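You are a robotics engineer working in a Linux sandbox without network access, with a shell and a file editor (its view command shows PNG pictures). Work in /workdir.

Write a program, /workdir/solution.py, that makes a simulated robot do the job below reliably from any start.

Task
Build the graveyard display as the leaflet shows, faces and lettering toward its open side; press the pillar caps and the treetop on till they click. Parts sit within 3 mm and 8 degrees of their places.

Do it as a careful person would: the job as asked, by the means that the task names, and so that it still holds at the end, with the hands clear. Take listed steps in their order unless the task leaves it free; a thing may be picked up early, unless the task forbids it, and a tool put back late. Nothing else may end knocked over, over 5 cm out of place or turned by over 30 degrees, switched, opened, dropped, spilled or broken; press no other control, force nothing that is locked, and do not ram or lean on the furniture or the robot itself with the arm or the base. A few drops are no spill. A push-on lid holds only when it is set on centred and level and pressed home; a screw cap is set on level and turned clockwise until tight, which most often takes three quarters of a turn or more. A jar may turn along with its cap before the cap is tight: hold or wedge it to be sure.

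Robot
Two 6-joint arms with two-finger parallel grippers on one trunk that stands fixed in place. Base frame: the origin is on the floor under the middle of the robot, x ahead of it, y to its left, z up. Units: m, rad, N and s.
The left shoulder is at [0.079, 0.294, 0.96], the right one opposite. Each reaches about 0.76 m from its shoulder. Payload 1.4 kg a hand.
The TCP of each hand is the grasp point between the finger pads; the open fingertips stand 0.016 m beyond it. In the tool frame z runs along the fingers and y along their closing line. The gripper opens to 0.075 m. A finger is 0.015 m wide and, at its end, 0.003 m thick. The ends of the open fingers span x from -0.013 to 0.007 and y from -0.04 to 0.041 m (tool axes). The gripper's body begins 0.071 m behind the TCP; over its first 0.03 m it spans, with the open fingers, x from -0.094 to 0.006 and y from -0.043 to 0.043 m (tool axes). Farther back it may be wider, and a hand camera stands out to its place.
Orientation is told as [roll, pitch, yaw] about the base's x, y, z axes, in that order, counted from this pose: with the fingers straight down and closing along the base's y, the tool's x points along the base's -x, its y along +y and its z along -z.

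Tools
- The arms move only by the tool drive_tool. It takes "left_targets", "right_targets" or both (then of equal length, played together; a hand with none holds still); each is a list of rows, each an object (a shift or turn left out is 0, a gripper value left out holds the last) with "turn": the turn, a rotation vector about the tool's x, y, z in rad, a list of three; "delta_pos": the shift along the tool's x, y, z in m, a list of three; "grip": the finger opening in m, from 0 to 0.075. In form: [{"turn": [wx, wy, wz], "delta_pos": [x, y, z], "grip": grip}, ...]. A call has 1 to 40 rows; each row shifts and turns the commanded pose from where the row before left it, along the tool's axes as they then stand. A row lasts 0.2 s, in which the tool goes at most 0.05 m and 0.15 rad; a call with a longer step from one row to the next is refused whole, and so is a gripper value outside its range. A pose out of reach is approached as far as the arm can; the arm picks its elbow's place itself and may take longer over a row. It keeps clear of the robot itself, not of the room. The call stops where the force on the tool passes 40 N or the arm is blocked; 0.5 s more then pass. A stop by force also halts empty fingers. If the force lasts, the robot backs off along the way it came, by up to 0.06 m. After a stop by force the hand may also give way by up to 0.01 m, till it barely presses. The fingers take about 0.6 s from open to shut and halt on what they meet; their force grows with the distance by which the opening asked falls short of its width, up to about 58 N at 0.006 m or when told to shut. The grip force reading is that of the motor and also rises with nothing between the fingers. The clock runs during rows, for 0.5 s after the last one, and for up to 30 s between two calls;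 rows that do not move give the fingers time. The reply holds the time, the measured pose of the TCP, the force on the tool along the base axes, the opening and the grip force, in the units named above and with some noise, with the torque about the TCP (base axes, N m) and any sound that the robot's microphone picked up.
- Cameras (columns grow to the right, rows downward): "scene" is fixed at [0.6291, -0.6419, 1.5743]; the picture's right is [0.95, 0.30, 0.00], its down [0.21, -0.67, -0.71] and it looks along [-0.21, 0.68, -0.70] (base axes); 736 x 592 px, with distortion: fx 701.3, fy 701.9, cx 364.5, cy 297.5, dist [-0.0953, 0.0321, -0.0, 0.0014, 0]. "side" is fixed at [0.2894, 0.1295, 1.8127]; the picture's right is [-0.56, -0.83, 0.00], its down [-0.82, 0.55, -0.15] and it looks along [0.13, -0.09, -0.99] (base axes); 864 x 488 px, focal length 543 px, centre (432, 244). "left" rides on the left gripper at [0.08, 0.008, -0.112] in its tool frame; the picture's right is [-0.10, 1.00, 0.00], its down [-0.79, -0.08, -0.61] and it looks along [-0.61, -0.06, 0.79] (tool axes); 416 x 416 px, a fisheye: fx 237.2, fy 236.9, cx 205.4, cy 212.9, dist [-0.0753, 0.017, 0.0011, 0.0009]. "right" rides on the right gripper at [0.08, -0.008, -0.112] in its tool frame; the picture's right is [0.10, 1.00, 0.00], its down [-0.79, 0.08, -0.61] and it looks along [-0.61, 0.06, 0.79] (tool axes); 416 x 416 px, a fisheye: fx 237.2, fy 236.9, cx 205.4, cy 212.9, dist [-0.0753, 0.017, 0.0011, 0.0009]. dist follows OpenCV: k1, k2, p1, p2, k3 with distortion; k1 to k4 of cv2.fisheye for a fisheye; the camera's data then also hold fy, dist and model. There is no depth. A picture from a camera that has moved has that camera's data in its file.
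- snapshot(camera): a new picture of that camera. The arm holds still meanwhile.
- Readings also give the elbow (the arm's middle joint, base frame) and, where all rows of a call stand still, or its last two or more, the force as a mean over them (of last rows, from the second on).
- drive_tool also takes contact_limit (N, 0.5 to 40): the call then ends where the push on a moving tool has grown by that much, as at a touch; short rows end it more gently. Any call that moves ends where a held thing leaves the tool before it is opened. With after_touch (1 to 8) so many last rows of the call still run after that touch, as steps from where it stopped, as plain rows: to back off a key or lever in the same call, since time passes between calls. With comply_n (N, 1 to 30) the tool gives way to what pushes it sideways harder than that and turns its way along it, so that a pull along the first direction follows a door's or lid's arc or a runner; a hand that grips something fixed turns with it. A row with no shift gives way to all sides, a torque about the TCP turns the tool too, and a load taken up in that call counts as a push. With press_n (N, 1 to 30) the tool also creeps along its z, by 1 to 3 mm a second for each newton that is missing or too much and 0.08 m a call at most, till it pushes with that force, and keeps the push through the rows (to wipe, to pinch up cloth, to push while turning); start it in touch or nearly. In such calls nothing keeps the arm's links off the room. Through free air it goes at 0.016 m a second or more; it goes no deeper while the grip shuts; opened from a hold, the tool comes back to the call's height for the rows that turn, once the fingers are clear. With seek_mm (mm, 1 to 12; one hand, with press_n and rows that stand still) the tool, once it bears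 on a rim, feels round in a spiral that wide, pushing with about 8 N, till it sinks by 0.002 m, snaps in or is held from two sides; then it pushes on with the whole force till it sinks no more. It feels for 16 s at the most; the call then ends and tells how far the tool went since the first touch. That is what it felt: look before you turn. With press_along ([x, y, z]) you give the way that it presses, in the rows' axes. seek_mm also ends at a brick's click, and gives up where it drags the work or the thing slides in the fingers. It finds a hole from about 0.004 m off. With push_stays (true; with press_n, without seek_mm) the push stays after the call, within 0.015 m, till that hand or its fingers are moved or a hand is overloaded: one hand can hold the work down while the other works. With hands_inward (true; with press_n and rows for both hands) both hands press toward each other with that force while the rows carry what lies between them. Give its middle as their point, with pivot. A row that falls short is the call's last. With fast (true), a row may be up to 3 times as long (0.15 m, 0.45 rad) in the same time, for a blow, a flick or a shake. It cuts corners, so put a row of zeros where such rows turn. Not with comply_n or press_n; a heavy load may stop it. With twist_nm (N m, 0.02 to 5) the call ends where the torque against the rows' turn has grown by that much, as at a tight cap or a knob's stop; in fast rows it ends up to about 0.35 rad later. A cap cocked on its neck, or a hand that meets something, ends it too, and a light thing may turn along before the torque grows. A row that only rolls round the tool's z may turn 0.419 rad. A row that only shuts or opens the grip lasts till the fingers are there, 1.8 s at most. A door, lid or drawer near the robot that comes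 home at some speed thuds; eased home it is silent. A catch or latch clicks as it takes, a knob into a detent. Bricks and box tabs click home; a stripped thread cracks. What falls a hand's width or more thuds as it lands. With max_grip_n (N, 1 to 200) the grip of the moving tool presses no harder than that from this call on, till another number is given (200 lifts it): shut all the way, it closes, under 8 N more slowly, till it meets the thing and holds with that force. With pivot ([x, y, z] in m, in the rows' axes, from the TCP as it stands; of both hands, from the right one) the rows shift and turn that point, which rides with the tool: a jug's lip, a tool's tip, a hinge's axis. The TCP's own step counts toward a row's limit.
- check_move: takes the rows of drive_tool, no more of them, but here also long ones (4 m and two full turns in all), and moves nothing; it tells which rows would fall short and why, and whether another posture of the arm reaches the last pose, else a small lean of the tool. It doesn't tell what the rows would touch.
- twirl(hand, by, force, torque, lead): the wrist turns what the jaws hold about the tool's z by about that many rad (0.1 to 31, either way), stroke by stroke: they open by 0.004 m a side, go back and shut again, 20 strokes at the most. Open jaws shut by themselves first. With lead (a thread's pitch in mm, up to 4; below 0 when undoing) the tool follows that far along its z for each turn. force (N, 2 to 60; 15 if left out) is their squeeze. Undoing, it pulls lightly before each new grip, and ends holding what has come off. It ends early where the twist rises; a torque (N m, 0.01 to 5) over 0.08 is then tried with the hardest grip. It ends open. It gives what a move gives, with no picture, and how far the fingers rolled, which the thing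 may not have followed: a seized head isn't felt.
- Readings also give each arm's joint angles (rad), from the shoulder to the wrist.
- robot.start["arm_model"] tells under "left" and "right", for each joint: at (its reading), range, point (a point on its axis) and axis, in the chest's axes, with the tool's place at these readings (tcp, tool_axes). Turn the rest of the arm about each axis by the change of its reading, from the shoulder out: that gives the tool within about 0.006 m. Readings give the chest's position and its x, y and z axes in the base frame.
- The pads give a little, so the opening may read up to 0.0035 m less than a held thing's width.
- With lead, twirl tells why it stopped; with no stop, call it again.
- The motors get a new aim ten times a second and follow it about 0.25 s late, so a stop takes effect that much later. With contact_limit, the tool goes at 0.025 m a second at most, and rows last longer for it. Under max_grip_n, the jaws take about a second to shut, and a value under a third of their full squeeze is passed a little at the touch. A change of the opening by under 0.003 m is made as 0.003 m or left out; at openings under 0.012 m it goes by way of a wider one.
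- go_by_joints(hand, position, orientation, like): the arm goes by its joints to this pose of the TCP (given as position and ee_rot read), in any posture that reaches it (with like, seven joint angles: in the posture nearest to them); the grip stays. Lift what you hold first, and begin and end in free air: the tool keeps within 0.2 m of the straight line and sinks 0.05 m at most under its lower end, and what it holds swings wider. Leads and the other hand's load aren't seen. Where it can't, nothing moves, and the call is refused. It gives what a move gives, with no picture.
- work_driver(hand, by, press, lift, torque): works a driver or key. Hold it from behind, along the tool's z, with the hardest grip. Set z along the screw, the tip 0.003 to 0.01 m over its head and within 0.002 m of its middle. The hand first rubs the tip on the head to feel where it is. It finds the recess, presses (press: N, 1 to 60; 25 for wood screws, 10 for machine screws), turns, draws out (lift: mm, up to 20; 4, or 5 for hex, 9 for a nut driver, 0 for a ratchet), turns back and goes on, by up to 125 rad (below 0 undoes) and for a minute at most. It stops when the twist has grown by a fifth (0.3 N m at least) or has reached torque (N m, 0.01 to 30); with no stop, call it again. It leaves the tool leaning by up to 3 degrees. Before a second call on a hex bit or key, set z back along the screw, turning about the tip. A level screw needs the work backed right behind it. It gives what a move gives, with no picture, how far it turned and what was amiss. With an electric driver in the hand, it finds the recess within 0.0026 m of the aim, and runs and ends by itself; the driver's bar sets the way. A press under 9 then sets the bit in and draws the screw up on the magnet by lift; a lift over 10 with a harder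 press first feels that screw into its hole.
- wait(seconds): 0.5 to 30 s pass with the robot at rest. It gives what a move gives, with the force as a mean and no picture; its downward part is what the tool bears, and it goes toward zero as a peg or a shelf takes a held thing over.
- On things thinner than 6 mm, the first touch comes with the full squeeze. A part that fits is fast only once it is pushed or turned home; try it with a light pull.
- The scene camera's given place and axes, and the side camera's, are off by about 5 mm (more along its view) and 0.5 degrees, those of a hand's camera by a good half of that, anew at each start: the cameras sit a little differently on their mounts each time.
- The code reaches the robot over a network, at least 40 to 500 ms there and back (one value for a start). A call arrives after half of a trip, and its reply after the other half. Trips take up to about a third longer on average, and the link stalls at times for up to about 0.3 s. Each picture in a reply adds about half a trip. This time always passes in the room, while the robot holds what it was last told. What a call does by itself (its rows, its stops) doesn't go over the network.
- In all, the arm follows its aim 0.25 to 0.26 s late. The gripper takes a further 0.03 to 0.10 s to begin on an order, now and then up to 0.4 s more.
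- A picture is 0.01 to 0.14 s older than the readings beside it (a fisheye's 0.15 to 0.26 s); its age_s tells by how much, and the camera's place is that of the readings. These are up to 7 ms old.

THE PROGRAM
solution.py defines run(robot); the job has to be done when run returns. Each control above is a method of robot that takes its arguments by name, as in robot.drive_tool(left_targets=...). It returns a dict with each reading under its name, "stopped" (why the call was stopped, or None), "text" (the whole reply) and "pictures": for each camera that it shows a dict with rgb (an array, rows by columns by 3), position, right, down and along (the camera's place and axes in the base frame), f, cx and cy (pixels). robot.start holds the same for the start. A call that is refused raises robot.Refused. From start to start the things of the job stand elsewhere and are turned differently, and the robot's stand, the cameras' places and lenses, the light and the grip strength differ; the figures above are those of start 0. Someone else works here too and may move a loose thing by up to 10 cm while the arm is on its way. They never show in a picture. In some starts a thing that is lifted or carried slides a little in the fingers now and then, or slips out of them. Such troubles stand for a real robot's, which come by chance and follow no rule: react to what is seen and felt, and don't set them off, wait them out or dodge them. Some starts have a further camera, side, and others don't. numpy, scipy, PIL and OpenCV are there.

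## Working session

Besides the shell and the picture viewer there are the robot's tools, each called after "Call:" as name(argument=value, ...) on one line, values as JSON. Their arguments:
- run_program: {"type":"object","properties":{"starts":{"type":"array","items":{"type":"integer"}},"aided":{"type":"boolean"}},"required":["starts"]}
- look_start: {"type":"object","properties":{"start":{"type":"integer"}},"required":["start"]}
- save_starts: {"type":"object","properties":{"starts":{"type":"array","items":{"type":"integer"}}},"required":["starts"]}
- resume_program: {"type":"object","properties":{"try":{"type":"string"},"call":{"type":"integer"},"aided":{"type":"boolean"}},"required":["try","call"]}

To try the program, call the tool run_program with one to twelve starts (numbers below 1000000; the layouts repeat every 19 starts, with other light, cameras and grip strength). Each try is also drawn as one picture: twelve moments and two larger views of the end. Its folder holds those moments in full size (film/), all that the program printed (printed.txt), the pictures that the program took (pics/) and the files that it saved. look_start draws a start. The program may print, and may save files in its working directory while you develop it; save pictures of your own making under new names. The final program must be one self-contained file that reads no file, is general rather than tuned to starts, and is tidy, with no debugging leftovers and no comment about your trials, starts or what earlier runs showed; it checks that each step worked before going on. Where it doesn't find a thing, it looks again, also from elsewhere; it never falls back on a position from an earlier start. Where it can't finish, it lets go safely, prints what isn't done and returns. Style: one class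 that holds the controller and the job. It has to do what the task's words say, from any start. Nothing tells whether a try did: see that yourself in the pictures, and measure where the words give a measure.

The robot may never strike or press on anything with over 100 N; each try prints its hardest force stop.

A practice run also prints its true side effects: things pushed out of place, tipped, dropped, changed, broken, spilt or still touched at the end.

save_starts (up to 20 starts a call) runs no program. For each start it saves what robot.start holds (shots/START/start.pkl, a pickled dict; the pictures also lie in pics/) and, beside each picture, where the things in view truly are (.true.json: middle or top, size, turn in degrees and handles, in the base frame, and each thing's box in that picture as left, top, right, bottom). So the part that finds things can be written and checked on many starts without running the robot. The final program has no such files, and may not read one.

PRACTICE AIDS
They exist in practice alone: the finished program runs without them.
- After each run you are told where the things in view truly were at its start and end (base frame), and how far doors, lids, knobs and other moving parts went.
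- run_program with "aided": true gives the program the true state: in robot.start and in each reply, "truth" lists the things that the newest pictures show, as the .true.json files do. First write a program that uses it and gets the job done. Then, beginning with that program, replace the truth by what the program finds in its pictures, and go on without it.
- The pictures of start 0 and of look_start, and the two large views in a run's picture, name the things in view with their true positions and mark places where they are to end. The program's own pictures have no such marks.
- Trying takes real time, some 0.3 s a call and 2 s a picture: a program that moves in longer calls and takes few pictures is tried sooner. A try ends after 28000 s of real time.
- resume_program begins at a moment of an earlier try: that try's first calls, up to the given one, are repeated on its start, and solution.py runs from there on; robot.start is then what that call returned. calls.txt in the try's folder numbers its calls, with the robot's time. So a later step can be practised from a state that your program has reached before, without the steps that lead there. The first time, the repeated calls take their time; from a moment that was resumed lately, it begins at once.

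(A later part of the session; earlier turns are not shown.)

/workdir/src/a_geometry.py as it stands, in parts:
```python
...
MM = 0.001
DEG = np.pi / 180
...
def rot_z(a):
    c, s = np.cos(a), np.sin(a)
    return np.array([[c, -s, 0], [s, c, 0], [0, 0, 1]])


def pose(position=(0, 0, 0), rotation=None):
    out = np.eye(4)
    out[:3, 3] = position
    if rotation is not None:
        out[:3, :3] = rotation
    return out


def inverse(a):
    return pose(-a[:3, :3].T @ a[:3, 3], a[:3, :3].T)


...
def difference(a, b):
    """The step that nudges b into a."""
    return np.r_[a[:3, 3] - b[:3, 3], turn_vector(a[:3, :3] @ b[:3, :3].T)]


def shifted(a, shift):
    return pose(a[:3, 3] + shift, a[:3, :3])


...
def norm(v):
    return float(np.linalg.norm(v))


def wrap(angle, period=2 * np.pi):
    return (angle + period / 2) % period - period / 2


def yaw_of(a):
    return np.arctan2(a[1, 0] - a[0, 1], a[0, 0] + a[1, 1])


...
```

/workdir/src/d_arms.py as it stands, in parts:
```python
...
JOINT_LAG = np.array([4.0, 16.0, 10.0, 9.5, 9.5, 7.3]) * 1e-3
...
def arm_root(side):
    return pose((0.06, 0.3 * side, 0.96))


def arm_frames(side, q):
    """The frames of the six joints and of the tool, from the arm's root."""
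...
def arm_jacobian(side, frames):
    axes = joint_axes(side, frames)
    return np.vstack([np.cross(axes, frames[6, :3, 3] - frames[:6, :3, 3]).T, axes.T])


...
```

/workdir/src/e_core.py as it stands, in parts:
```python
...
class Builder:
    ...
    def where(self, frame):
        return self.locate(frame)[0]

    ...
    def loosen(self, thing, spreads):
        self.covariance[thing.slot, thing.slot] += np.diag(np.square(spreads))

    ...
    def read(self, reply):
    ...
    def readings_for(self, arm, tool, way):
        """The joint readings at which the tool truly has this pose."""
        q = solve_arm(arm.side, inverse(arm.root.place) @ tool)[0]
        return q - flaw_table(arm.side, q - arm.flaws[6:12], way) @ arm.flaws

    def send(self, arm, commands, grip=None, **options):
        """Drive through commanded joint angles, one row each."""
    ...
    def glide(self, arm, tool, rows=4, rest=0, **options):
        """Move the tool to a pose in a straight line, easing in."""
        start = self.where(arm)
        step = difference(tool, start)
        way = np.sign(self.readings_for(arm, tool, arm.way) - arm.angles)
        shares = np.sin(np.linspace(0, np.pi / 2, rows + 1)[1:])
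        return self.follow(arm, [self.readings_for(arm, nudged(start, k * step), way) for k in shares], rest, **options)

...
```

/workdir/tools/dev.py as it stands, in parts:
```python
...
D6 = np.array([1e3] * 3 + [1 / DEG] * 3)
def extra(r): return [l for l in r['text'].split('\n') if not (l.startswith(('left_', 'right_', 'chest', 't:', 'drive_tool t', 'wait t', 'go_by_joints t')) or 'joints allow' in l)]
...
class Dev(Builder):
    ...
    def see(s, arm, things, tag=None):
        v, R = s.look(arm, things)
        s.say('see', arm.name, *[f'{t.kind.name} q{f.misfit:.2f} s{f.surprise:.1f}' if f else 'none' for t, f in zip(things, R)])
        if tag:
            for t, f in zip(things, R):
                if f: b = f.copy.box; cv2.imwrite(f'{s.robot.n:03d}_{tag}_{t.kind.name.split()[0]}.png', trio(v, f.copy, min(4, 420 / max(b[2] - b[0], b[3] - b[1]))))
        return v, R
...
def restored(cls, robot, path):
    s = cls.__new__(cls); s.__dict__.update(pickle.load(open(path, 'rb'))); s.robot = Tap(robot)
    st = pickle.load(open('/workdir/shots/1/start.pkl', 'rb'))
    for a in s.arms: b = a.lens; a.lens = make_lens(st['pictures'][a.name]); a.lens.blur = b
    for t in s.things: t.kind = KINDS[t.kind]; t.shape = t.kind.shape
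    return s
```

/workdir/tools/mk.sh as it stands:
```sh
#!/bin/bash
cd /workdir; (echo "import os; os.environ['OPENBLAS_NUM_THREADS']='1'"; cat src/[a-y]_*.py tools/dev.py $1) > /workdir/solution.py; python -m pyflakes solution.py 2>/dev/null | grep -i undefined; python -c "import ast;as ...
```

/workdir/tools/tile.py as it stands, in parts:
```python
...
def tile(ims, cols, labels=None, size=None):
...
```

Call:
run_program(starts=[1,12], aided=true)

```text
start 1: the program ran to its end; ended at 93 s after 58 calls; force stops 0; side effects: none; picture: runs/013_start1/film.png
truly, at the start (base frame, m): display plinth middle [0.456, 0.021, 0.753], turned -91.0 degrees; stone pillar middle [0.563, 0.245, 0.772], turned 86.0 degrees; stone pillar middle [0.279, 0.262, 0.772], turned -115.0 degrees; stone pillar middle [0.284, 0.193, 0.772], turned 37.0 degrees; stone pillar middle [0.339, 0.22, 0.772], turned 169.0 degrees; fence panel middle [0.535, 0.205, 0.766], turned -90.0 degrees; fence panel middle [0.497, 0.205, 0.766], turned -90.0 degrees; fence panel middle [0.459, 0.205, 0.766], turned -90.0 degrees; headstone middle [0.567, -0.131, 0.767], turned 146.0 degrees; stone cross middle [0.5, -0.191, 0.773], turned -90.0 degrees; tree trunk middle [0.5, -0.245, 0.78], turned -90.0 degrees; moss mound middle [0.275, -0.075, 0.753], turned -167.0 degrees; orange model pumpkin middle [0.354, -0.195, 0.755], turned -104.0 degrees; yellow model pumpkin middle [0.636, -0.271, 0.752], turned 127.0 degrees; model ghost middle [0.391, -0.1, 0.76], turned 51.0 degrees; tiny doll middle [0.3, -0.212, 0.762], turned 9.0 degrees
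truly, at the end (base frame, m): display plinth middle [0.456, 0.021, 0.753], turned -91.0 degrees; stone pillar middle [0.563, 0.245, 0.772], turned 86.0 degrees; stone pillar middle [0.279, 0.262, 0.772], turned -115.0 degrees; stone pillar middle [0.284, 0.193, 0.772], turned 37.0 degrees; stone pillar middle [0.39, 0.091, 0.776], turned 178.0 degrees; fence panel middle [0.535, 0.205, 0.766], turned -90.0 degrees; fence panel middle [0.497, 0.205, 0.766], turned -90.0 degrees; fence panel middle [0.459, 0.205, 0.766], turned -90.0 degrees; headstone middle [0.567, -0.131, 0.767], turned 146.0 degrees; stone cross middle [0.5, -0.191, 0.773], turned -90.0 degrees; tree trunk middle [0.5, -0.245, 0.78], turned -90.0 degrees; moss mound middle [0.275, -0.075, 0.753], turned -167.0 degrees; orange model pumpkin middle [0.354, -0.195, 0.755], turned -104.0 degrees; yellow model pumpkin middle [0.636, -0.271, 0.752], turned 127.0 degrees; model ghost middle [0.391, -0.1, 0.76], turned 51.0 degrees; tiny doll middle [0.3, -0.212, 0.762], turned 9.0 degrees
5 see right plinth q0.10 s1.8
7 see right plinth q0.10 s0.8
9 see right plinth q0.10 s1.5
11 see right plinth q0.11 s0.6
13 see right plinth q0.11 s1.6
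15 see right plinth q0.10 s0.7
15 flaws [  0.23  -0.4    3.87 -10.29  -9.34 -75.66] mount [-3.06  0.4   0.75 -0.11  0.02 -0.13]
20 see left plinth q0.06 s3.6
22 see left plinth q0.06 s2.2
24 see left plinth q0.06 s1.5
26 see left plinth q0.08 s1.7
28 see left plinth q0.06 s1.2
30 see left plinth q0.06 s1.5
30 flaws [ 13.09  -4.13   6.61 -47.72  13.07  33.68] mount [-1.83  1.87  7.04  0.02 -0.16 -0.23]
30 kept cal
33 see left plinth q0.09 s2.2 pillar q0.06 s2.7
33 pillar vs truth [array([ 5.05, -2.7 ,  0.5 ,  0.  , -0.01, -0.16])]
34 landed [-2.98 -0.83 -1.29  0.1   0.6  -0.32]
35 see left pillar q0.07 s1.1
36 grip 0.0173 53.9 [] moved [-2.28 -1.03 -2.3  -0.01  0.34 -0.77]
36 in hand [-2.3   1.52 45.69] [ -0.54   0.12 179.23]
38 see left pillar q0.09 s2.5
38 in hand [-2.08  0.98 46.18] [  0.3    1.45 176.93] 0.0173
41 see left plinth q0.08 s1.0 pillar q0.09 s2.8
41 err [-0.44 -0.74  0.36  0.06  0.01 -0.61] in hand [-1.96  0.9  46.02] [  0.45   1.33 177.52]
43 err [ 0.33 -0.92  0.62  0.05  0.07 -0.08] [-0.1 -0.8 -0.2]
45 err [-0.51 -0.35 -0.75  0.02  0.01 -0.07] [-0.8 -0.9 -0.6]
47 err [-0.21 -0.26  0.04  0.04  0.02 -0.07] [-1.1  0.3  0.3]
49 err [-1.8   0.22 -1.73  0.08  0.12  0.02] [-1.7  1.3  0.8]
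51 err [-0.51  0.63 -0.57  0.16  0.05  0.13] [-0.8  0.4  2.1]
53 see left plinth q0.09 s0.6 pillar q0.09 s2.8
53 err [-0.39  1.04 -0.83  0.1  -0.19 -0.26] in hand [-2.    0.76 45.99]
53 kept low
54 seek ['the left tool went since the first touch: [0.0, 0.0, -0.0102]', 'stopped in row 3 (left hand): it sank and bears again, or is held from two sides; the commanded pose is now the measured one'] stopped in row 3 (left hand): it sank and bears again, or is held from two sides; the commanded pose is now the measured one [ -0.5    0.11 -11.18   0.06  -0.11   0.12] [-0.05  0.16  5.9 ]
55 see left plinth q0.08 s3.1 pillar q0.08 s2.2
55 err [  0.02   0.39 -11.1    0.08  -0.34   0.07] [ -7.13  -4.98 -12.33  36.05   5.87  -4.82]
56 [] [  0.09   0.21 -11.22  -0.01  -0.2    0.01] [-0.24 -0.08  0.15]
58 see left plinth q0.07 s2.1 pillar q0.07 s2.3
58 err [ -0.36   0.1  -10.19  -0.25  -0.35  -1.08]
4.073775083

start 12: the program ran to its end; ended at 96 s after 52 calls; force stops 0; side effects: none; picture: runs/013_start12/film.png
truly, at the start (base frame, m): display plinth middle [0.452, 0.124, 0.753], turned -89.0 degrees; stone pillar middle [0.404, 0.416, 0.772], turned 75.0 degrees; stone pillar middle [0.309, 0.263, 0.772], turned -4.0 degrees; stone pillar middle [0.606, 0.354, 0.772], turned -170.0 degrees; stone pillar middle [0.35, 0.243, 0.772], turned 163.0 degrees; fence panel middle [0.535, 0.305, 0.766], turned -90.0 degrees; fence panel middle [0.497, 0.305, 0.766], turned -90.0 degrees; fence panel middle [0.459, 0.305, 0.766], turned -90.0 degrees; headstone middle [0.521, -0.247, 0.767], turned 119.0 degrees; stone cross middle [0.5, -0.091, 0.773], turned -90.0 degrees; tree trunk middle [0.5, -0.145, 0.78], turned -90.0 degrees; moss mound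 middle [0.573, 0.123, 0.753], turned -12.0 degrees; orange model pumpkin middle [0.377, -0.045, 0.755], turned 12.0 degrees; yellow model pumpkin middle [0.571, 0.043, 0.752], turned -152.0 degrees; model ghost middle [0.304, -0.001, 0.76], turned -12.0 degrees; tiny doll middle [0.314, 0.182, 0.762], turned -76.0 degrees
truly, at the end (base frame, m): display plinth middle [0.452, 0.123, 0.753], turned -89.0 degrees; stone pillar middle [0.404, 0.416, 0.772], turned 75.0 degrees; stone pillar middle [0.309, 0.263, 0.772], turned -4.0 degrees; stone pillar middle [0.606, 0.354, 0.772], turned -170.0 degrees; stone pillar middle [0.383, 0.191, 0.776], turned 179.0 degrees; fence panel middle [0.535, 0.305, 0.766], turned -90.0 degrees; fence panel middle [0.497, 0.305, 0.766], turned -90.0 degrees; fence panel middle [0.459, 0.305, 0.766], turned -90.0 degrees; headstone middle [0.521, -0.247, 0.767], turned 119.0 degrees; stone cross middle [0.5, -0.091, 0.773], turned -90.0 degrees; tree trunk middle [0.5, -0.145, 0.78], turned -90.0 degrees; moss mound middle [0.573, 0.123, 0.753], turned -12.0 degrees; orange model pumpkin middle [0.377, -0.045, 0.755], turned 12.0 degrees; yellow model pumpkin middle [0.571, 0.043, 0.752], turned -152.0 degrees; model ghost middle [0.304, -0.001, 0.76], turned -12.0 degrees; tiny doll middle [0.314, 0.182, 0.762], turned -76.0 degrees
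5 see right plinth q0.10 s4.4
7 see right plinth q0.10 s3.4
9 see right plinth q0.12 s1.4
9 flaws [-9.97  6.43  2.   63.16 17.61 18.12] mount [-1.21 -1.16  3.04 -0.15 -0.08 -0.16]
14 see left plinth q0.07 s2.0
16 see left plinth q0.06 s1.8
18 see left plinth q0.07 s1.5
20 see left plinth q0.12 s1.5
22 see left plinth q0.08 s1.3
24 see left plinth q0.06 s1.2
24 flaws [ 15.68  -1.06   4.8   26.61  24.65 -38.83] mount [ 3.39  3.1  -5.3   0.08 -0.22  0.08]
24 kept cal
27 see left plinth q0.10 s1.7 pillar q0.08 s3.5
27 pillar vs truth [array([-8.9 , -1.21,  0.49,  0.  , -0.01, -1.4 ])]
28 landed [-0.98  0.02 -1.46 -0.    0.27  0.09]
29 see left pillar q0.07 s1.5
30 grip 0.0172 50.0 [] moved [-0.92 -0.03 -1.83  0.04  0.26 -0.37]
30 in hand [-1.07  0.36 46.16] [ -0.42   0.09 179.63]
32 see left pillar q0.11 s1.8
32 in hand [-1.21  0.55 46.44] [ -0.58   0.24 177.5 ] 0.0172
35 see left plinth q0.09 s1.5 pillar q0.09 s2.3
35 err [-0.9  -0.09 -0.14  0.1   0.32 -0.34] in hand [-0.99  0.46 46.26] [ -0.18   0.26 177.85]
37 err [-0.46 -0.35 -0.89 -0.13  0.05 -0.04] [-0.3 -0.2  0.2]
39 err [-1.01 -0.35 -0.25  0.12  0.12 -0.17] [0.4 0.1 1.2]
41 err [-0.13  1.61 -1.03  0.29  0.11 -0.05] [-0.2  0.8  0.1]
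43 err [-0.31 -0.25 -0.54  0.16  0.18 -0.14] [ 0.6 -0.2  0.9]
45 err [-0.29 -0.34  0.07  0.14  0.14 -0.15] [ 0.4 -0.1  0.1]
47 see left plinth q0.09 s1.0 pillar q0.09 s1.3
47 err [-0.58 -0.24  0.02  0.17  0.15 -0.16] in hand [-0.99  0.41 46.19]
47 kept low
48 seek ['the left tool went since the first touch: [-0.0003, 0.0002, 0.0]'] None [ -0.69  -0.76 -12.17  -0.32   0.08  -0.59] [-0.05  0.67  8.26]
49 see left plinth q0.09 s5.6 pillar q0.10 s3.1
49 err [  0.15   0.01 -11.75  -0.27  -0.04  -0.35] [ -6.45 -11.25 -15.32  48.53  -7.84  -0.19]
50 [] [ -2.71   0.95 -24.28  -0.06   1.16  -0.97] [-0.44  0.26  2.68]
52 see left plinth q0.11 s2.1 pillar q0.24 s5.6
52 err [ -1.46  -0.1  -21.69  -0.37   2.41  -1.61]
3.809852342
```

```bash
cd /workdir
python - <<'E'
exec(open('/workdir/tools/lab.py').read())
for st in (1,12):
    d=pickle.load(open(f'runs/013_start{st}/state_low.pkl','rb')); print(d['plinth'].place[:3,3]*1e3,yaw_of(d['plinth'].place)/DEG)
    for a in d['arms']: print(a.name,difference(a.root.place,arm_root(a.side))*1e3,a.flaws[6:16]*1e3)
import json
for f in sorted(glob.glob('runs/013_start12/pics/*.true.json'))[:12]:
    d=json.load(open(f)); d=d['things'] if isinstance(d,dict) else d; print(f,[t['centre'] for t in d if 'plinth' in t['name']])
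ims=[cv2.imread(f) for f in sorted(glob.glob('runs/013_start12/0*.png'))]
ims=[cv2.resize(i,None,fx=min(1,900/i.shape[1]),fy=min(1,900/i.shape[1]),interpolation=cv2.INTER_AREA) for i in ims]
cv2.imwrite('tmp/a.png',tile(ims[1:9],2))
E
ls runs/013_start12 runs/013_start12/pics | head -40
```

```text
[460.19  16.4  740.  ] -91.65500994655828
left [ -2.04   0.3    0.52   1.24 -13.25  -0.26] [ 12.11  -2.81   7.55 -47.35  10.94  34.08   1.02   0.09   4.42   4.94]
right [  1.01   0.51  -0.89  -2.34 -12.11  -0.22] [-10.93   1.71   1.65  -9.87  -9.09 -74.66   0.84   0.07   4.83   6.26]
[442.1  121.03 740.  ] -89.83357165157953
left [ 0.47 -0.22 -1.75 -2.47 -6.88 -0.31] [ 15.89  -2.33  -0.16  31.68  23.23 -38.26   0.85   0.39   5.17   4.36]
right [  1.62   0.71  -1.8  -10.46 -19.18  -0.17] [-7.68  8.6  -0.54 62.85 17.38 15.89  0.77 -0.03  4.99  3.81]
runs/013_start12:
027_pre_pillar.png
027_pre_plinth.png
029_at_pillar.png
032_held_pillar.png
035_over_pillar.png
035_over_plinth.png
047_low_pillar.png
047_low_plinth.png
049_in_pillar.png
049_in_plinth.png
052_end_pillar.png
052_end_plinth.png
calls.txt
film
film.png
pics
printed.txt
solution.py
state_cal.pkl
state_low.pkl

runs/013_start12/pics:
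000_left.json
000_left.png
000_right.json
000_right.png
000_scene.json
000_scene.png
000_side.json
000_side.png
004_right.json
004_right.png
006_right.json
006_right.png
009_right.json
009_right.png
011_right.json
011_right.png
015_left.json
```

View /workdir/tmp/a.png

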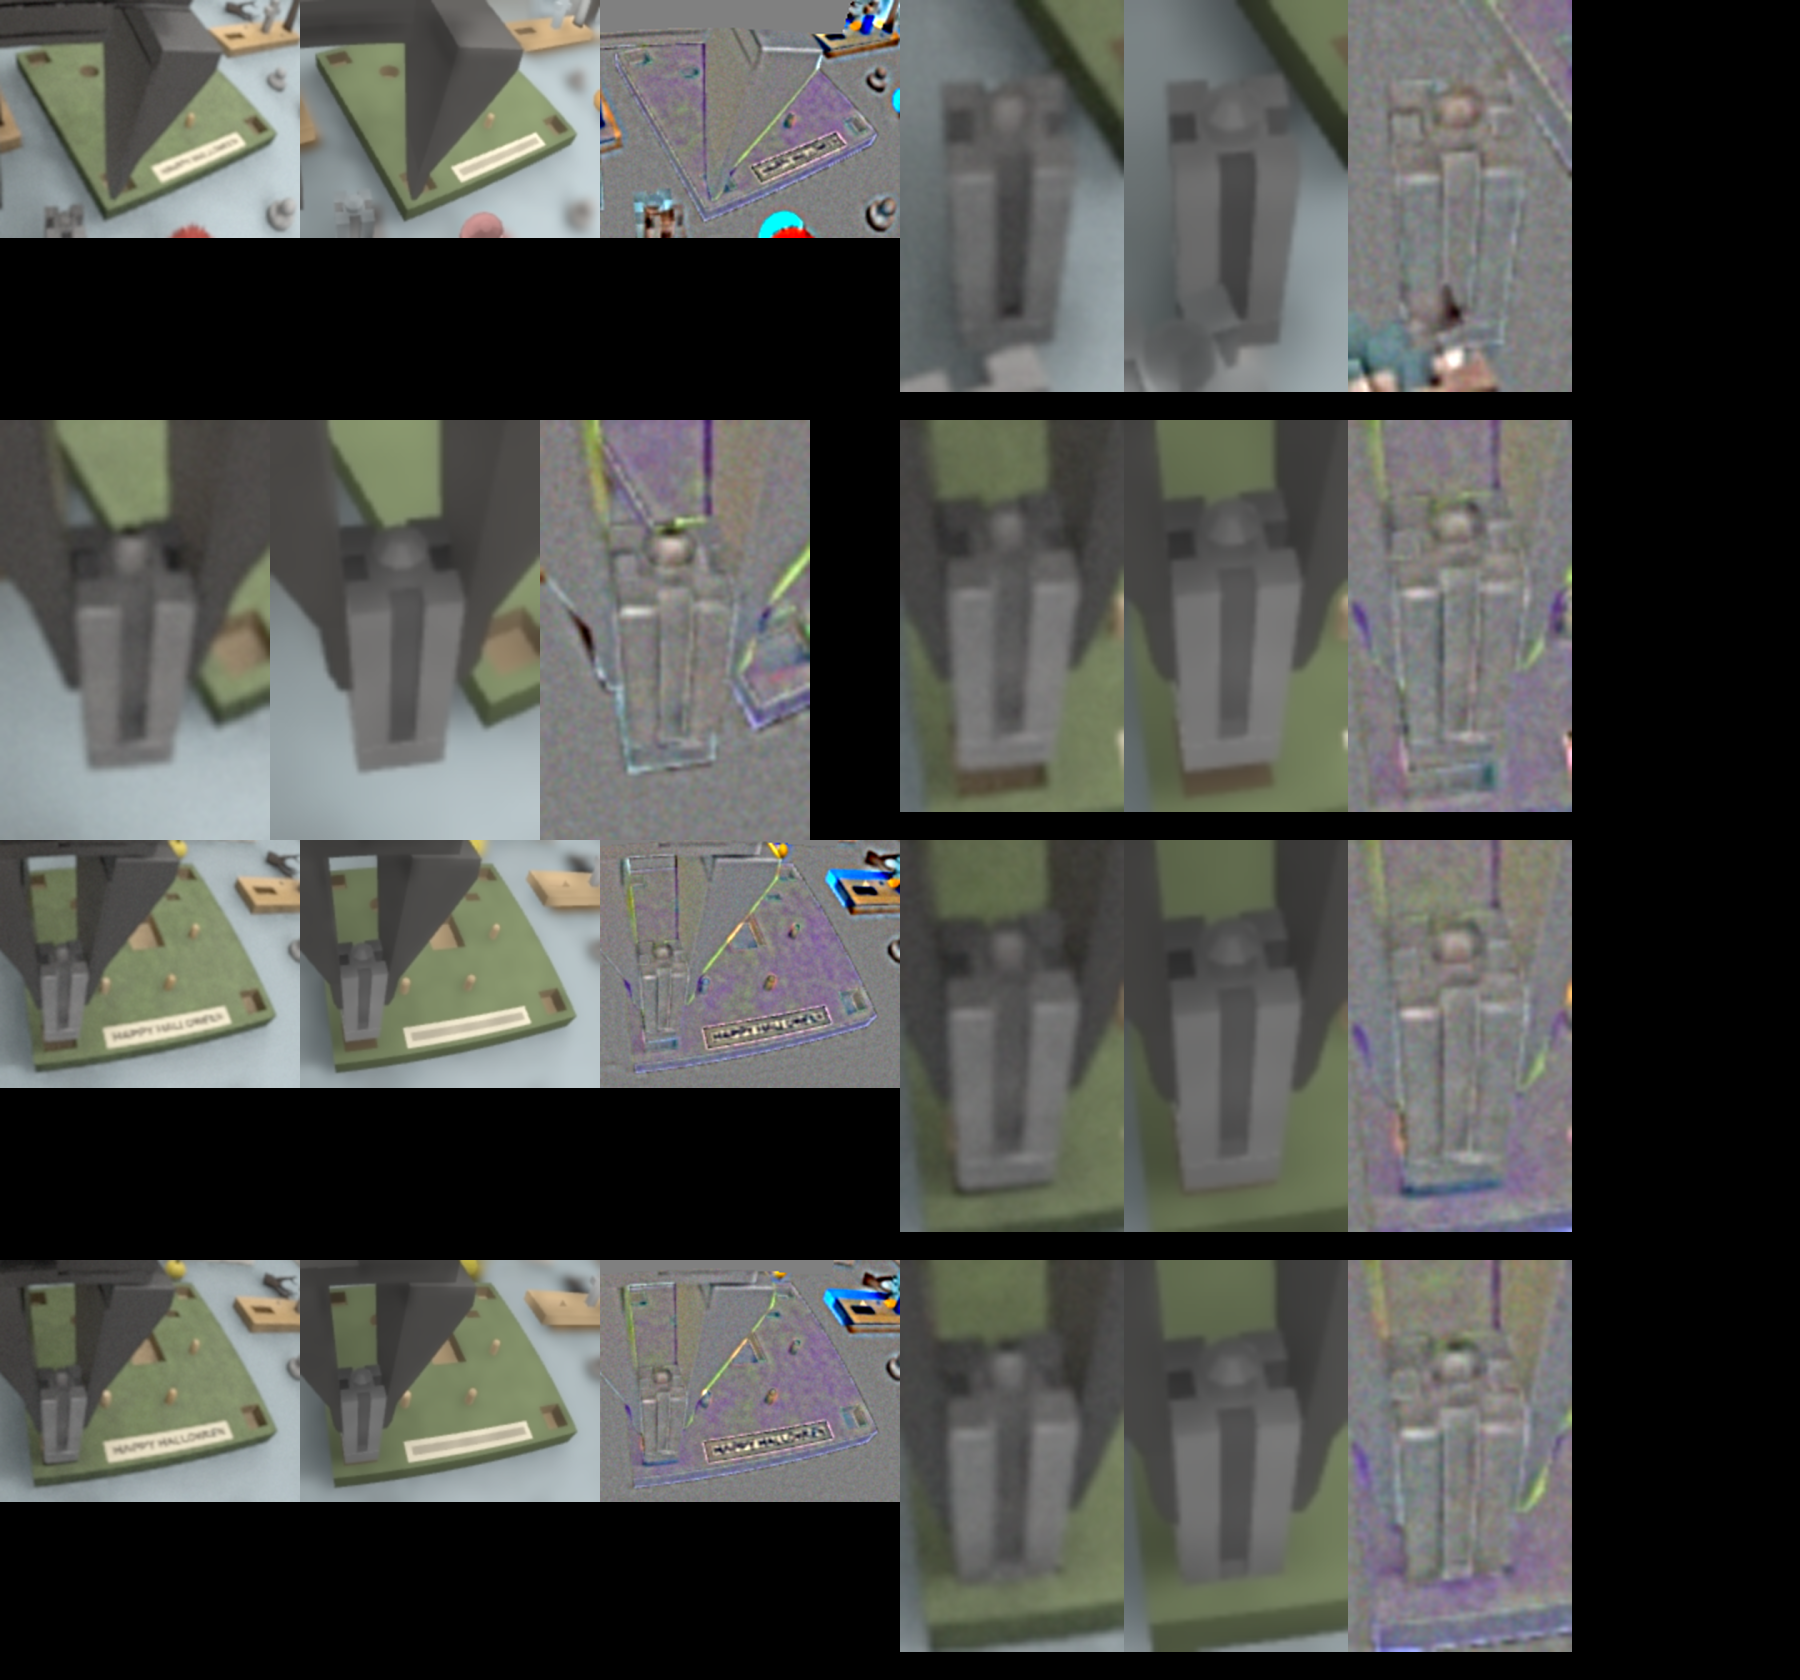

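```bash
cd /workdir; sed -n 50,58p runs/013_start1/calls.txt | cut -c1-150; cat > tmp/e4.py <<'E'
def run(robot):
    s=restored(Dev,robot,'/workdir/runs/013_start1/state_low.pkl'); L,R=s.arms; p=[t for t in s.things if t.parent is L][0]
    def goal(h,dx=0,dy=0):
        T=s.where(s.plinth)@pose([-.068,-.068,.015+h]); W=s.where(p); return shifted(T@pose((0,0,0),rot_z(np.round(wrap(yaw_of(W)-yaw_of(T))/(np.pi/2))*np.pi/2)),[dx*MM,dy*MM,0])
    def err(h): return difference(s.where(p),goal(h))*D6
    def to(T,n,**k): return s.glide(L,T@inverse(p.place),n,**k)
    for dx,dy in [(0,0)]*5+[(1,0),(-1,0),(0,1),(0,-1),(2,0),(-2,0),(0,2),(0,-2),(1.5,1.5),(-1.5,-1.5),(3,0),(0,3)]:
        to(goal(.03,dx,dy),3); to(goal(.003,dx,dy),5); e=err(.003); L.doubt=0; r=to(goal(-.014,dx,dy),5); L.doubt=0
        print((dx,dy),'before',e[:3],'after',err(0)[:3],L.force,'lag',(L.command-L.angles)*1e3,extra(r))
    to(goal(.02),3,rest=3); P=s.where(s.plinth); s.loosen(s.plinth,[.001,.001,0,0,0,.01]); s.see(L,[s.plinth,p]); print(difference(s.where(s.plinth),P)*D6,p.place[:3,3]*1e3)
    for dx,dy in [(2.5,0),(0,2.5),(-2,-2),(2.5,-2.5)]:
        to(goal(.03,dx,dy),3); to(goal(.002,dx,dy),5); e=err(.002); t=s.robot.t
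        r=s.send(L,[L.command]*3,press_n=6,seek_mm=4); print((dx,dy),e[:3],'->',err(0)[:3],L.force,extra(r),s.robot.t-t); L.command=L.angles.copy(); L.doubt=1
        to(goal(.02),3,rest=3); P=s.where(s.plinth); s.loosen(s.plinth,[.002,.002,0,0,0,.02]); s.see(L,[s.plinth,p]); print('   plinth',difference(s.where(s.plinth),P)*D6,p.place[:3,3]*1e3)
    to(goal(.03,20,0),3); to(goal(.002,20,0),5); L.doubt=0; q0=L.command.copy(); T0=s.where(L)
    for d in (4,8,12,16,20,25):
        r=s.send(L,[s.readings_for(L,shifted(T0,[0,0,-d*MM]),L.way)+L.way*JOINT_LAG]*3); J=arm_jacobian(1,arm_frames(1,L.angles))
        print(d,difference(s.where(L),T0)*D6,L.force,'lag',(L.command-L.angles)*1e3,'tau',-J.T@np.r_[L.force,r['left_ft_torque']],extra(r))
    to(goal(.03,20,0),3)
E
tools/mk.sh tmp/e4.py
```

```text
50 81.9 s drive_tool
51 83.6 s drive_tool
52 84.8 s drive_tool
53 85.0 s snapshot
54 89.4 s drive_tool
55 89.5 s snapshot
56 90.8 s drive_tool
57 92.9 s drive_tool
58 93.0 s snapshot
```

Call:
resume_program(try="013_start1", call=53, aided=true)

```text
start 1: the program ran to its end; ended at 270 s after 82 calls; force stops 0; side effects: yard pillar is still touched; picture: runs/014_start1/film.png
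truly, at the start (base frame, m): display plinth middle [0.456, 0.021, 0.753], turned -91.0 degrees; stone pillar middle [0.563, 0.245, 0.772], turned 86.0 degrees; stone pillar middle [0.279, 0.262, 0.772], turned -115.0 degrees; stone pillar middle [0.284, 0.193, 0.772], turned 37.0 degrees; stone pillar middle [0.339, 0.22, 0.772], turned 169.0 degrees; fence panel middle [0.535, 0.205, 0.766], turned -90.0 degrees; fence panel middle [0.497, 0.205, 0.766], turned -90.0 degrees; fence panel middle [0.459, 0.205, 0.766], turned -90.0 degrees; headstone middle [0.567, -0.131, 0.767], turned 146.0 degrees; stone cross middle [0.5, -0.191, 0.773], turned -90.0 degrees; tree trunk middle [0.5, -0.245, 0.78], turned -90.0 degrees; moss mound middle [0.275, -0.075, 0.753], turned -167.0 degrees; orange model pumpkin middle [0.354, -0.195, 0.755], turned -104.0 degrees; yellow model pumpkin middle [0.636, -0.271, 0.752], turned 127.0 degrees; model ghost middle [0.391, -0.1, 0.76], turned 51.0 degrees; tiny doll middle [0.3, -0.212, 0.762], turned 9.0 degrees
truly, at the end (base frame, m): display plinth middle [0.454, 0.022, 0.753], turned -91.0 degrees; stone pillar middle [0.563, 0.245, 0.772], turned 86.0 degrees; stone pillar middle [0.279, 0.262, 0.772], turned -115.0 degrees; stone pillar middle [0.284, 0.193, 0.772], turned 37.0 degrees; stone pillar middle [0.408, 0.09, 0.821], turned 178.0 degrees; fence panel middle [0.535, 0.205, 0.766], turned -90.0 degrees; fence panel middle [0.497, 0.205, 0.766], turned -90.0 degrees; fence panel middle [0.459, 0.205, 0.766], turned -90.0 degrees; headstone middle [0.567, -0.131, 0.767], turned 146.0 degrees; stone cross middle [0.5, -0.191, 0.773], turned -90.0 degrees; tree trunk middle [0.5, -0.245, 0.78], turned -90.0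 degrees; moss mound middle [0.275, -0.075, 0.753], turned -167.0 degrees; orange model pumpkin middle [0.354, -0.195, 0.755], turned -104.0 degrees; yellow model pumpkin middle [0.636, -0.271, 0.752], turned 127.0 degrees; model ghost middle [0.391, -0.1, 0.76], turned 51.0 degrees; tiny doll middle [0.3, -0.212, 0.762], turned 9.0 degrees
 -1.5) before [-2.08 -0.81 -0.64] after [-2.18 -0.58 -0.02] [0.  0.6 9.5] lag [  5.55  43.34  21.52 -49.46  10.18   9.88] []
(3, 0) before [2.82 1.34 0.57] after [ 2.82  1.28 -0.18] [0.9 0.8 8.4] lag [  7.34  46.11  15.87 -42.88  10.69   8.65] []
(0, 3) before [-1.12  4.51 -0.63] after [-1.28  4.27 -0.02] [ 0.4 -0.7  9.2] lag [  5.95  44.36  19.49 -49.8   11.08  12.9 ] []
53 see left plinth q0.08 s1.1 pillar q0.09 s2.8
[-0.91  0.57 -0.   -0.   -0.    0.09] [-1.95  0.65 45.86]
(2.5, 0) [1.29 1.78 0.16] -> [ -0.33   0.58 -11.59] [0.14 0.22 6.53] ['the left tool went since the first touch: [-0.0002, -0.0003, 0.0]'] 18.299999999999983
58 see left plinth q0.08 s1.0 pillar q0.09 s2.9
   plinth [-0.92 -0.16 -0.   -0.   -0.   -0.08] [-1.97  0.55 45.8 ]
(0, 2.5) [-3.61  3.39 -0.07] -> [-3.75  1.78  0.26] [0.29 0.36 6.86] ['the left tool went since the first touch: [-0.0005, -0.001, 0.0001]'] 17.299999999999983
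63 see left plinth q0.08 s1.4 pillar q0.09 s2.0
   plinth [-0.59 -0.96  0.    0.    0.   -0.2 ] [-1.95  0.51 45.76]
(-2, -2) [-5.16  2.81 -1.97] -> [-4.19  3.79 -0.41] [0.28 0.11 6.96] ['the left tool went since the first touch: [0.0005, 0.0009, 0.0]'] 16.899999999999977
68 see left plinth q0.08 s1.6 pillar q0.10 s2.3
   plinth [ 0.64  0.85 -0.    0.    0.    0.16] [-1.9   0.51 45.69]
(2.5, -2.5) [-0.29  5.74 -1.92] -> [-0.33  5.5  -0.2 ] [0.22 0.13 7.06] ['the left tool went since the first touch: [-0.0005, -0.0004, -0.0001]'] 16.799999999999983
73 see left plinth q0.08 s0.9 pillar q0.09 s1.4
   plinth [-0.16  0.39 -0.   -0.    0.    0.15] [-1.92  0.48 45.71]
4 [ 0.1  -0.18 -2.53 -0.12 -0.21 -0.02] [ 1.18 -0.73  1.87] lag [-4.21 21.84  6.2  -7.18  9.58 -7.27] tau [ 0.    0.9   0.79  0.22  0.05 -0.04] []
8 [ 0.1  -0.18 -2.53 -0.12 -0.21 -0.02] [-0.3  -0.04  4.09] lag [ -4.15  28.4   11.36 -18.91   9.58  -7.21] tau [-0.06  1.52  0.68 -0.25  0.1  -0.03] []
12 [ 0.1  -0.18 -2.53 -0.12 -0.21 -0.02] [-0.46 -0.24  6.66] lag [ -4.09  35.12  16.25 -30.54   9.58  -7.15] tau [-0.17  2.47  1.12 -0.4   0.18 -0.03] []
16 [ 0.31  0.06 -2.8  -0.14 -0.2   0.05] [-0.01 -0.56  8.34] lag [ -3.1   41.28  20.95 -41.52   9.98  -7.23] tau [-0.2   3.17  1.59 -0.37  0.2  -0.03] []
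20 [ 0.31  0.06 -2.8  -0.14 -0.2   0.05] [ 0.07 -0.56  9.94] lag [ -3.04  48.32  25.3  -52.91   9.98  -7.17] tau [-0.18  3.77  1.9  -0.45  0.26 -0.03] []
25 [ 0.31  0.06 -2.8  -0.14 -0.2   0.05] [-0.4   0.1  11.67] lag [ -2.97  57.34  30.35 -67.     9.98  -7.09] tau [-0.03  4.27  1.93 -0.75  0.21 -0.03] []
```

```bash
cd /workdir; head -20 runs/014_start1/printed.txt
```

```text
(0, 0) before [0.24 0.43 0.15] after [ 0.3   0.1  -8.47] [ 1.4 -0.9  2.1] lag [  5.7   27.    14.35 -23.4  -10.67   5.14] []
(0, 0) before [-1.05  0.23  0.65] after [-0.15  0.6  -7.33] [0.1 1.1 4.2] lag [  4.42  30.05  13.9  -27.21   7.52   3.45] []
(0, 0) before [-0.36  0.03  0.34] after [-0.4   0.69 -4.28] [-1.9  1.1  4.4] lag [  4.2   40.32   9.22 -29.03   7.59  -9.2 ] []
(0, 0) before [-1.28  0.72 -0.92] after [-0.57  0.66 -9.82] [ 0.4 -0.8  2.6] lag [  6.57  26.13   9.48 -19.64  12.4    3.4 ] []
(0, 0) before [-1.75  1.06 -1.18] after [ -0.56   0.74 -10.25] [0.3 1.5 2.4] lag [  4.59  22.76  13.78 -23.09   8.35   3.43] []
(1, 0) before [-0.15  0.46 -1.11] after [-0.44  0.76 -9.19] [-0.2  0.5  2.3] lag [  4.7   23.97  15.51 -29.09  10.67   7.92] []
(-1, 0) before [-3.06  0.69 -1.24] after [-3.05  0.59  0.2 ] [ 0.8 -0.7  9.9] lag [  0.52  45.13  18.   -49.83   1.05  -6.19] []
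(0, 1) before [-2.31  1.63 -1.32] after [ -0.68   1.27 -11.66] [-1.8  0.6  0.7] lag [ -3.19  19.24  13.73 -19.9   10.98   5.03] []
(0, -1) before [-0.55 -0.03 -0.46] after [ -0.81   0.7  -11.62] [1.3 1.4 3.7] lag [  4.81  25.08   3.94 -13.56   5.26   4.17] []
(2, 0) before [ 2.25  1.   -0.72] after [ 1.16  0.67 -0.08] [ 1.2 -0.5 12.3] lag [  5.11  38.93  28.39 -55.76 -11.22   9.79] []
(-2, 0) before [-2.83  1.27  0.44] after [-4.34  1.35  0.22] [0.5 0.  9.7] lag [  4.62  45.09  18.85 -52.86 -11.18   7.65] []
(0, 2) before [-0.34  3.46 -0.83] after [-0.82  3.35  0.08] [ 0.2  0.9 10.3] lag [  7.75  43.69  20.97 -50.45  12.28   7.12] []
(0, -2) before [-0.98 -1.2  -0.35] after [-0.51 -1.23  0.08] [0.5 0.8 9.1] lag [  6.5   45.99  17.25 -44.65  12.39  11.1 ] []
(1.5, 1.5) before [ 1.06  2.47 -1.12] after [ 1.03  2.7  -0.03] [0.7 1.  8.8] lag [  6.81  42.35  22.96 -50.75  10.4    7.4 ] []
(-1.5, -1.5) before [-2.08 -0.81 -0.64] after [-2.18 -0.58 -0.02] [0.  0.6 9.5] lag [  5.55  43.34  21.52 -49.46  10.18   9.88] []
(3, 0) before [2.82 1.34 0.57] after [ 2.82  1.28 -0.18] [0.9 0.8 8.4] lag [  7.34  46.11  15.87 -42.88  10.69   8.65] []
(0, 3) before [-1.12  4.51 -0.63] after [-1.28  4.27 -0.02] [ 0.4 -0.7  9.2] lag [  5.95  44.36  19.49 -49.8   11.08  12.9 ] []
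53 see left plinth q0.08 s1.1 pillar q0.09 s2.8
[-0.91  0.57 -0.   -0.   -0.    0.09] [-1.95  0.65 45.86]
(2.5, 0) [1.29 1.78 0.16] -> [ -0.33   0.58 -11.59] [0.14 0.22 6.53] ['the left tool went since the first touch: [-0.0002, -0.0003, 0.0]'] 18.299999999999983
```

```bash
cd /workdir
cat > tmp/e5.py <<'E'
def run(robot):
    s=restored(Dev,robot,'/workdir/runs/013_start1/state_low.pkl'); L,R=s.arms; rng=np.random.default_rng(0)
    s.glide(L,shifted(s.where(L),[0,0,.04]),4); L.doubt=1; s.glide(L,shifted(s.where(L),[0.03,0.03,.04]),4); s.glide(L,shifted(s.where(L),[-.03,-0.03,-.04]),4)
    q0=L.angles.copy(); s.send(L,[q0]); I=np.eye(6)
    for j in (0,4,3,2):
        col=arm_jacobian(1,arm_frames(1,q0))[:3,j]; out=[]
        for prof in ([-30,-30,0],[-50,-50,-20,-5,0],[-30,-30,-20,-10,0],[-60,-60,0]):
            E=[];O=[]
            for k in range(7):
                d=rng.uniform(-4,4); p0=L.position.copy()
                s.send(L,[q0+I[j]*(x+d-(JOINT_LAG[j]*1e3 if x<-25 else -JOINT_LAG[j]*1e3))*1e-3 for x in prof])
                E.append(L.position@col/(col@col)*1e3-d); dp=L.position-p0; O.append(norm(dp-col*(dp@col)/(col@col))*1e3)
            out.append(f'{np.mean(E)-arm_frames(1,q0)[6,:3,3]@col/(col@col)*1e3:.1f}~{np.std(E):.2f} o{np.mean(O[1:]):.2f}')
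        print(j,'lever',round(norm(col),2),out)
        q0=L.angles.copy(); s.send(L,[q0])
    for prof in ([10,20,30,40,50],[0,-15,-30,-45,-60],[60],[-60],[20,24,28,32,36,40,44],[-40,-40]):
        a=L.angles.copy(); p0=L.position.copy(); s.send(L,[q0+I[1]*x*1e-3 for x in prof]); col=arm_jacobian(1,arm_frames(1,(a+L.angles)/2))[:3,1]; dp=L.position-p0
        print(prof,(L.angles-a)*1e3,(dp-col*(dp@col)/(col@col))*1e3)
E
tools/mk.sh tmp/e5.py
```

```text
(no output)
```

Call:
resume_program(try="013_start1", call=53)

```text
start 1: the program ran to its end; ended at 266 s after 126 calls; force stops 0; side effects: none; picture: runs/015_start1/film.png
truly, at the start (base frame, m): display plinth middle [0.456, 0.021, 0.753], turned -91.0 degrees; stone pillar middle [0.563, 0.245, 0.772], turned 86.0 degrees; stone pillar middle [0.279, 0.262, 0.772], turned -115.0 degrees; stone pillar middle [0.284, 0.193, 0.772], turned 37.0 degrees; stone pillar middle [0.339, 0.22, 0.772], turned 169.0 degrees; fence panel middle [0.535, 0.205, 0.766], turned -90.0 degrees; fence panel middle [0.497, 0.205, 0.766], turned -90.0 degrees; fence panel middle [0.459, 0.205, 0.766], turned -90.0 degrees; headstone middle [0.567, -0.131, 0.767], turned 146.0 degrees; stone cross middle [0.5, -0.191, 0.773], turned -90.0 degrees; tree trunk middle [0.5, -0.245, 0.78], turned -90.0 degrees; moss mound middle [0.275, -0.075, 0.753], turned -167.0 degrees; orange model pumpkin middle [0.354, -0.195, 0.755], turned -104.0 degrees; yellow model pumpkin middle [0.636, -0.271, 0.752], turned 127.0 degrees; model ghost middle [0.391, -0.1, 0.76], turned 51.0 degrees; tiny doll middle [0.3, -0.212, 0.762], turned 9.0 degrees
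truly, at the end (base frame, m): display plinth middle [0.456, 0.021, 0.753], turned -91.0 degrees; stone pillar middle [0.563, 0.245, 0.772], turned 86.0 degrees; stone pillar middle [0.279, 0.262, 0.772], turned -115.0 degrees; stone pillar middle [0.284, 0.193, 0.772], turned 37.0 degrees; stone pillar middle [0.414, 0.091, 0.765], turned -121.0 degrees; fence panel middle [0.535, 0.205, 0.766], turned -90.0 degrees; fence panel middle [0.497, 0.205, 0.766], turned -90.0 degrees; fence panel middle [0.459, 0.205, 0.766], turned -90.0 degrees; headstone middle [0.567, -0.131, 0.767], turned 146.0 degrees; stone cross middle [0.5, -0.191, 0.773], turned -90.0 degrees; tree trunk middle [0.5, -0.245, 0.78], turned -90.0 degrees; moss mound middle [0.275, -0.075, 0.753], turned -167.0 degrees; orange model pumpkin middle [0.354, -0.195, 0.755], turned -104.0 degrees; yellow model pumpkin middle [0.636, -0.271, 0.752], turned 127.0 degrees; model ghost middle [0.391, -0.1, 0.76], turned 51.0 degrees; tiny doll middle [0.3, -0.212, 0.762], turned 9.0 degrees
0 lever 0.38 ['-1.5~1.73 o0.27', '-0.7~1.01 o0.39', '0.6~0.81 o0.41', '1.2~2.16 o0.71']
4 lever 0.17 ['14.9~2.17 o0.72', '9.8~0.67 o0.51', '13.3~1.80 o0.36', '14.4~2.14 o0.38']
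3 lever 0.24 ['8.3~4.03 o0.43', '0.9~2.03 o0.47', '3.2~3.69 o0.75', '6.0~2.28 o0.81']
2 lever 0.37 ['6.7~2.72 o0.70', '13.9~3.86 o0.45', '14.8~2.15 o0.66', '11.3~8.63 o0.99']
[10, 20, 30, 40, 50] [ 1.81 41.49  6.06 -3.93  1.69  0.07] [-0.64 -0.11  0.22]
[0, -15, -30, -45, -60] [  0.71 -70.71  -1.59  -3.45   0.51  -0.09] [ 0.91 -0.68 -0.47]
[60] [-2.4  87.49 -3.98  7.69  0.73  0.01] [-0.21  1.26  0.34]
[-60] [  3.34 -85.44  -1.96  -4.33  -1.09   0.05] [ 0.47 -1.92 -0.57]
[20, 24, 28, 32, 36, 40, 44] [-0.32 62.07  3.32 -1.07  0.08 -0.09] [-0.4   0.4   0.22]
[-40, -40] [ -1.37 -41.43   0.05  -0.33  -0.24   0.08] [ 0.31  0.34 -0.04]
```

View /workdir/runs/015_start1/film.png

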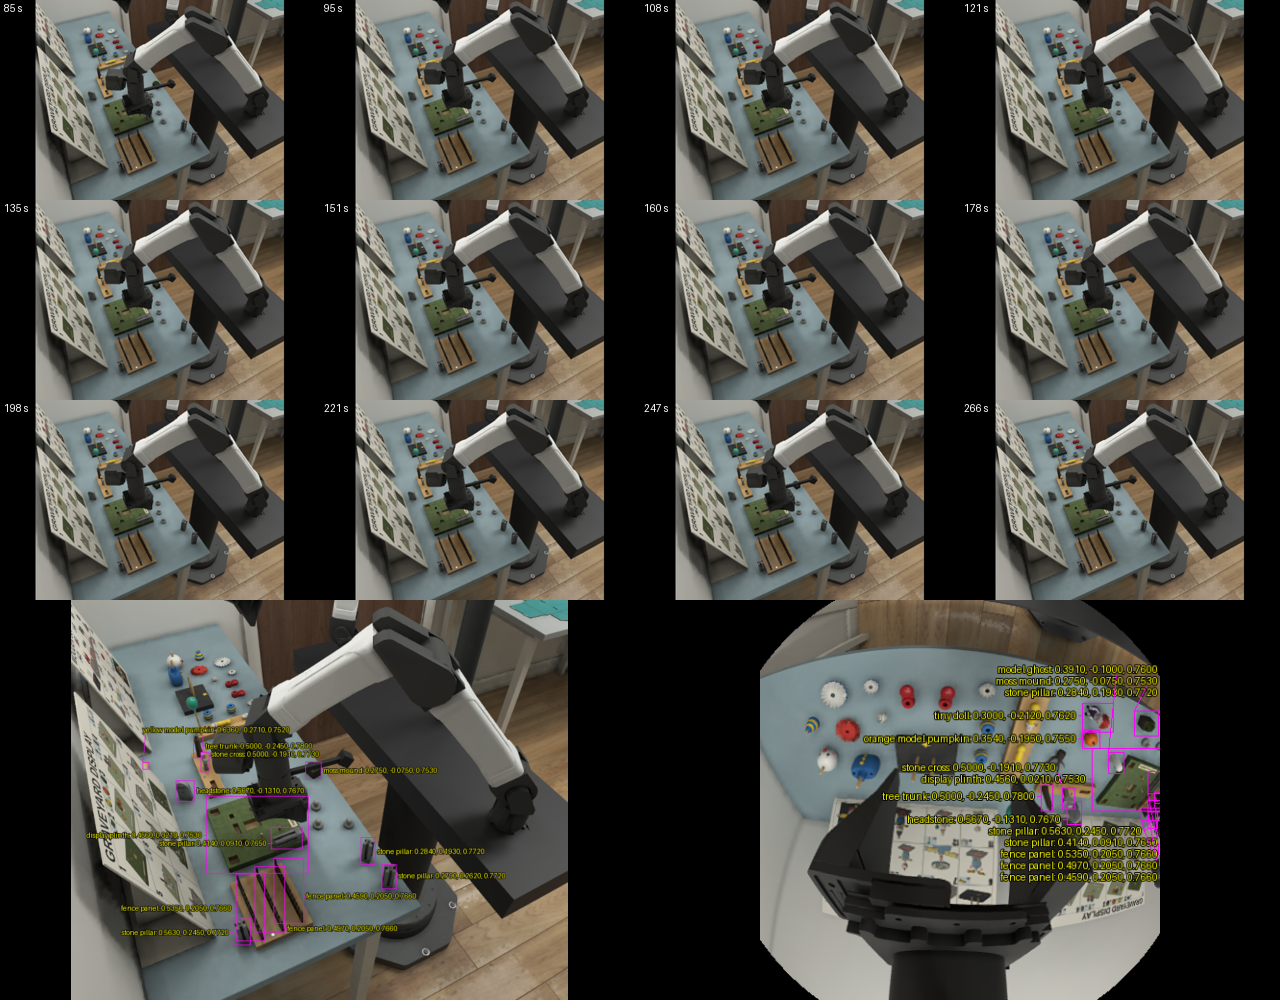

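```bash
cd /workdir; ls runs/015_start1 runs/015_start1/film; head -5 runs/015_start1/calls.txt; grep -v "drive_tool$" runs/015_start1/calls.txt | tail -5
```

```text
runs/015_start1:
calls.txt
film
film.png
pics
printed.txt
solution.py

runs/015_start1/film:
00_85s.png
01_95s.png
02_108s.png
03_121s.png
04_135s.png
05_151s.png
06_160s.png
07_178s.png
08_198s.png
09_221s.png
10_247s.png
11_266s.png
1 2.6 s drive_tool
2 6.3 s drive_tool
3 6.4 s snapshot
4 10.1 s drive_tool
5 10.2 s snapshot
33 58.3 s snapshot
35 60.9 s snapshot
38 64.8 s snapshot
41 68.7 s snapshot
53 85.0 s snapshot
```

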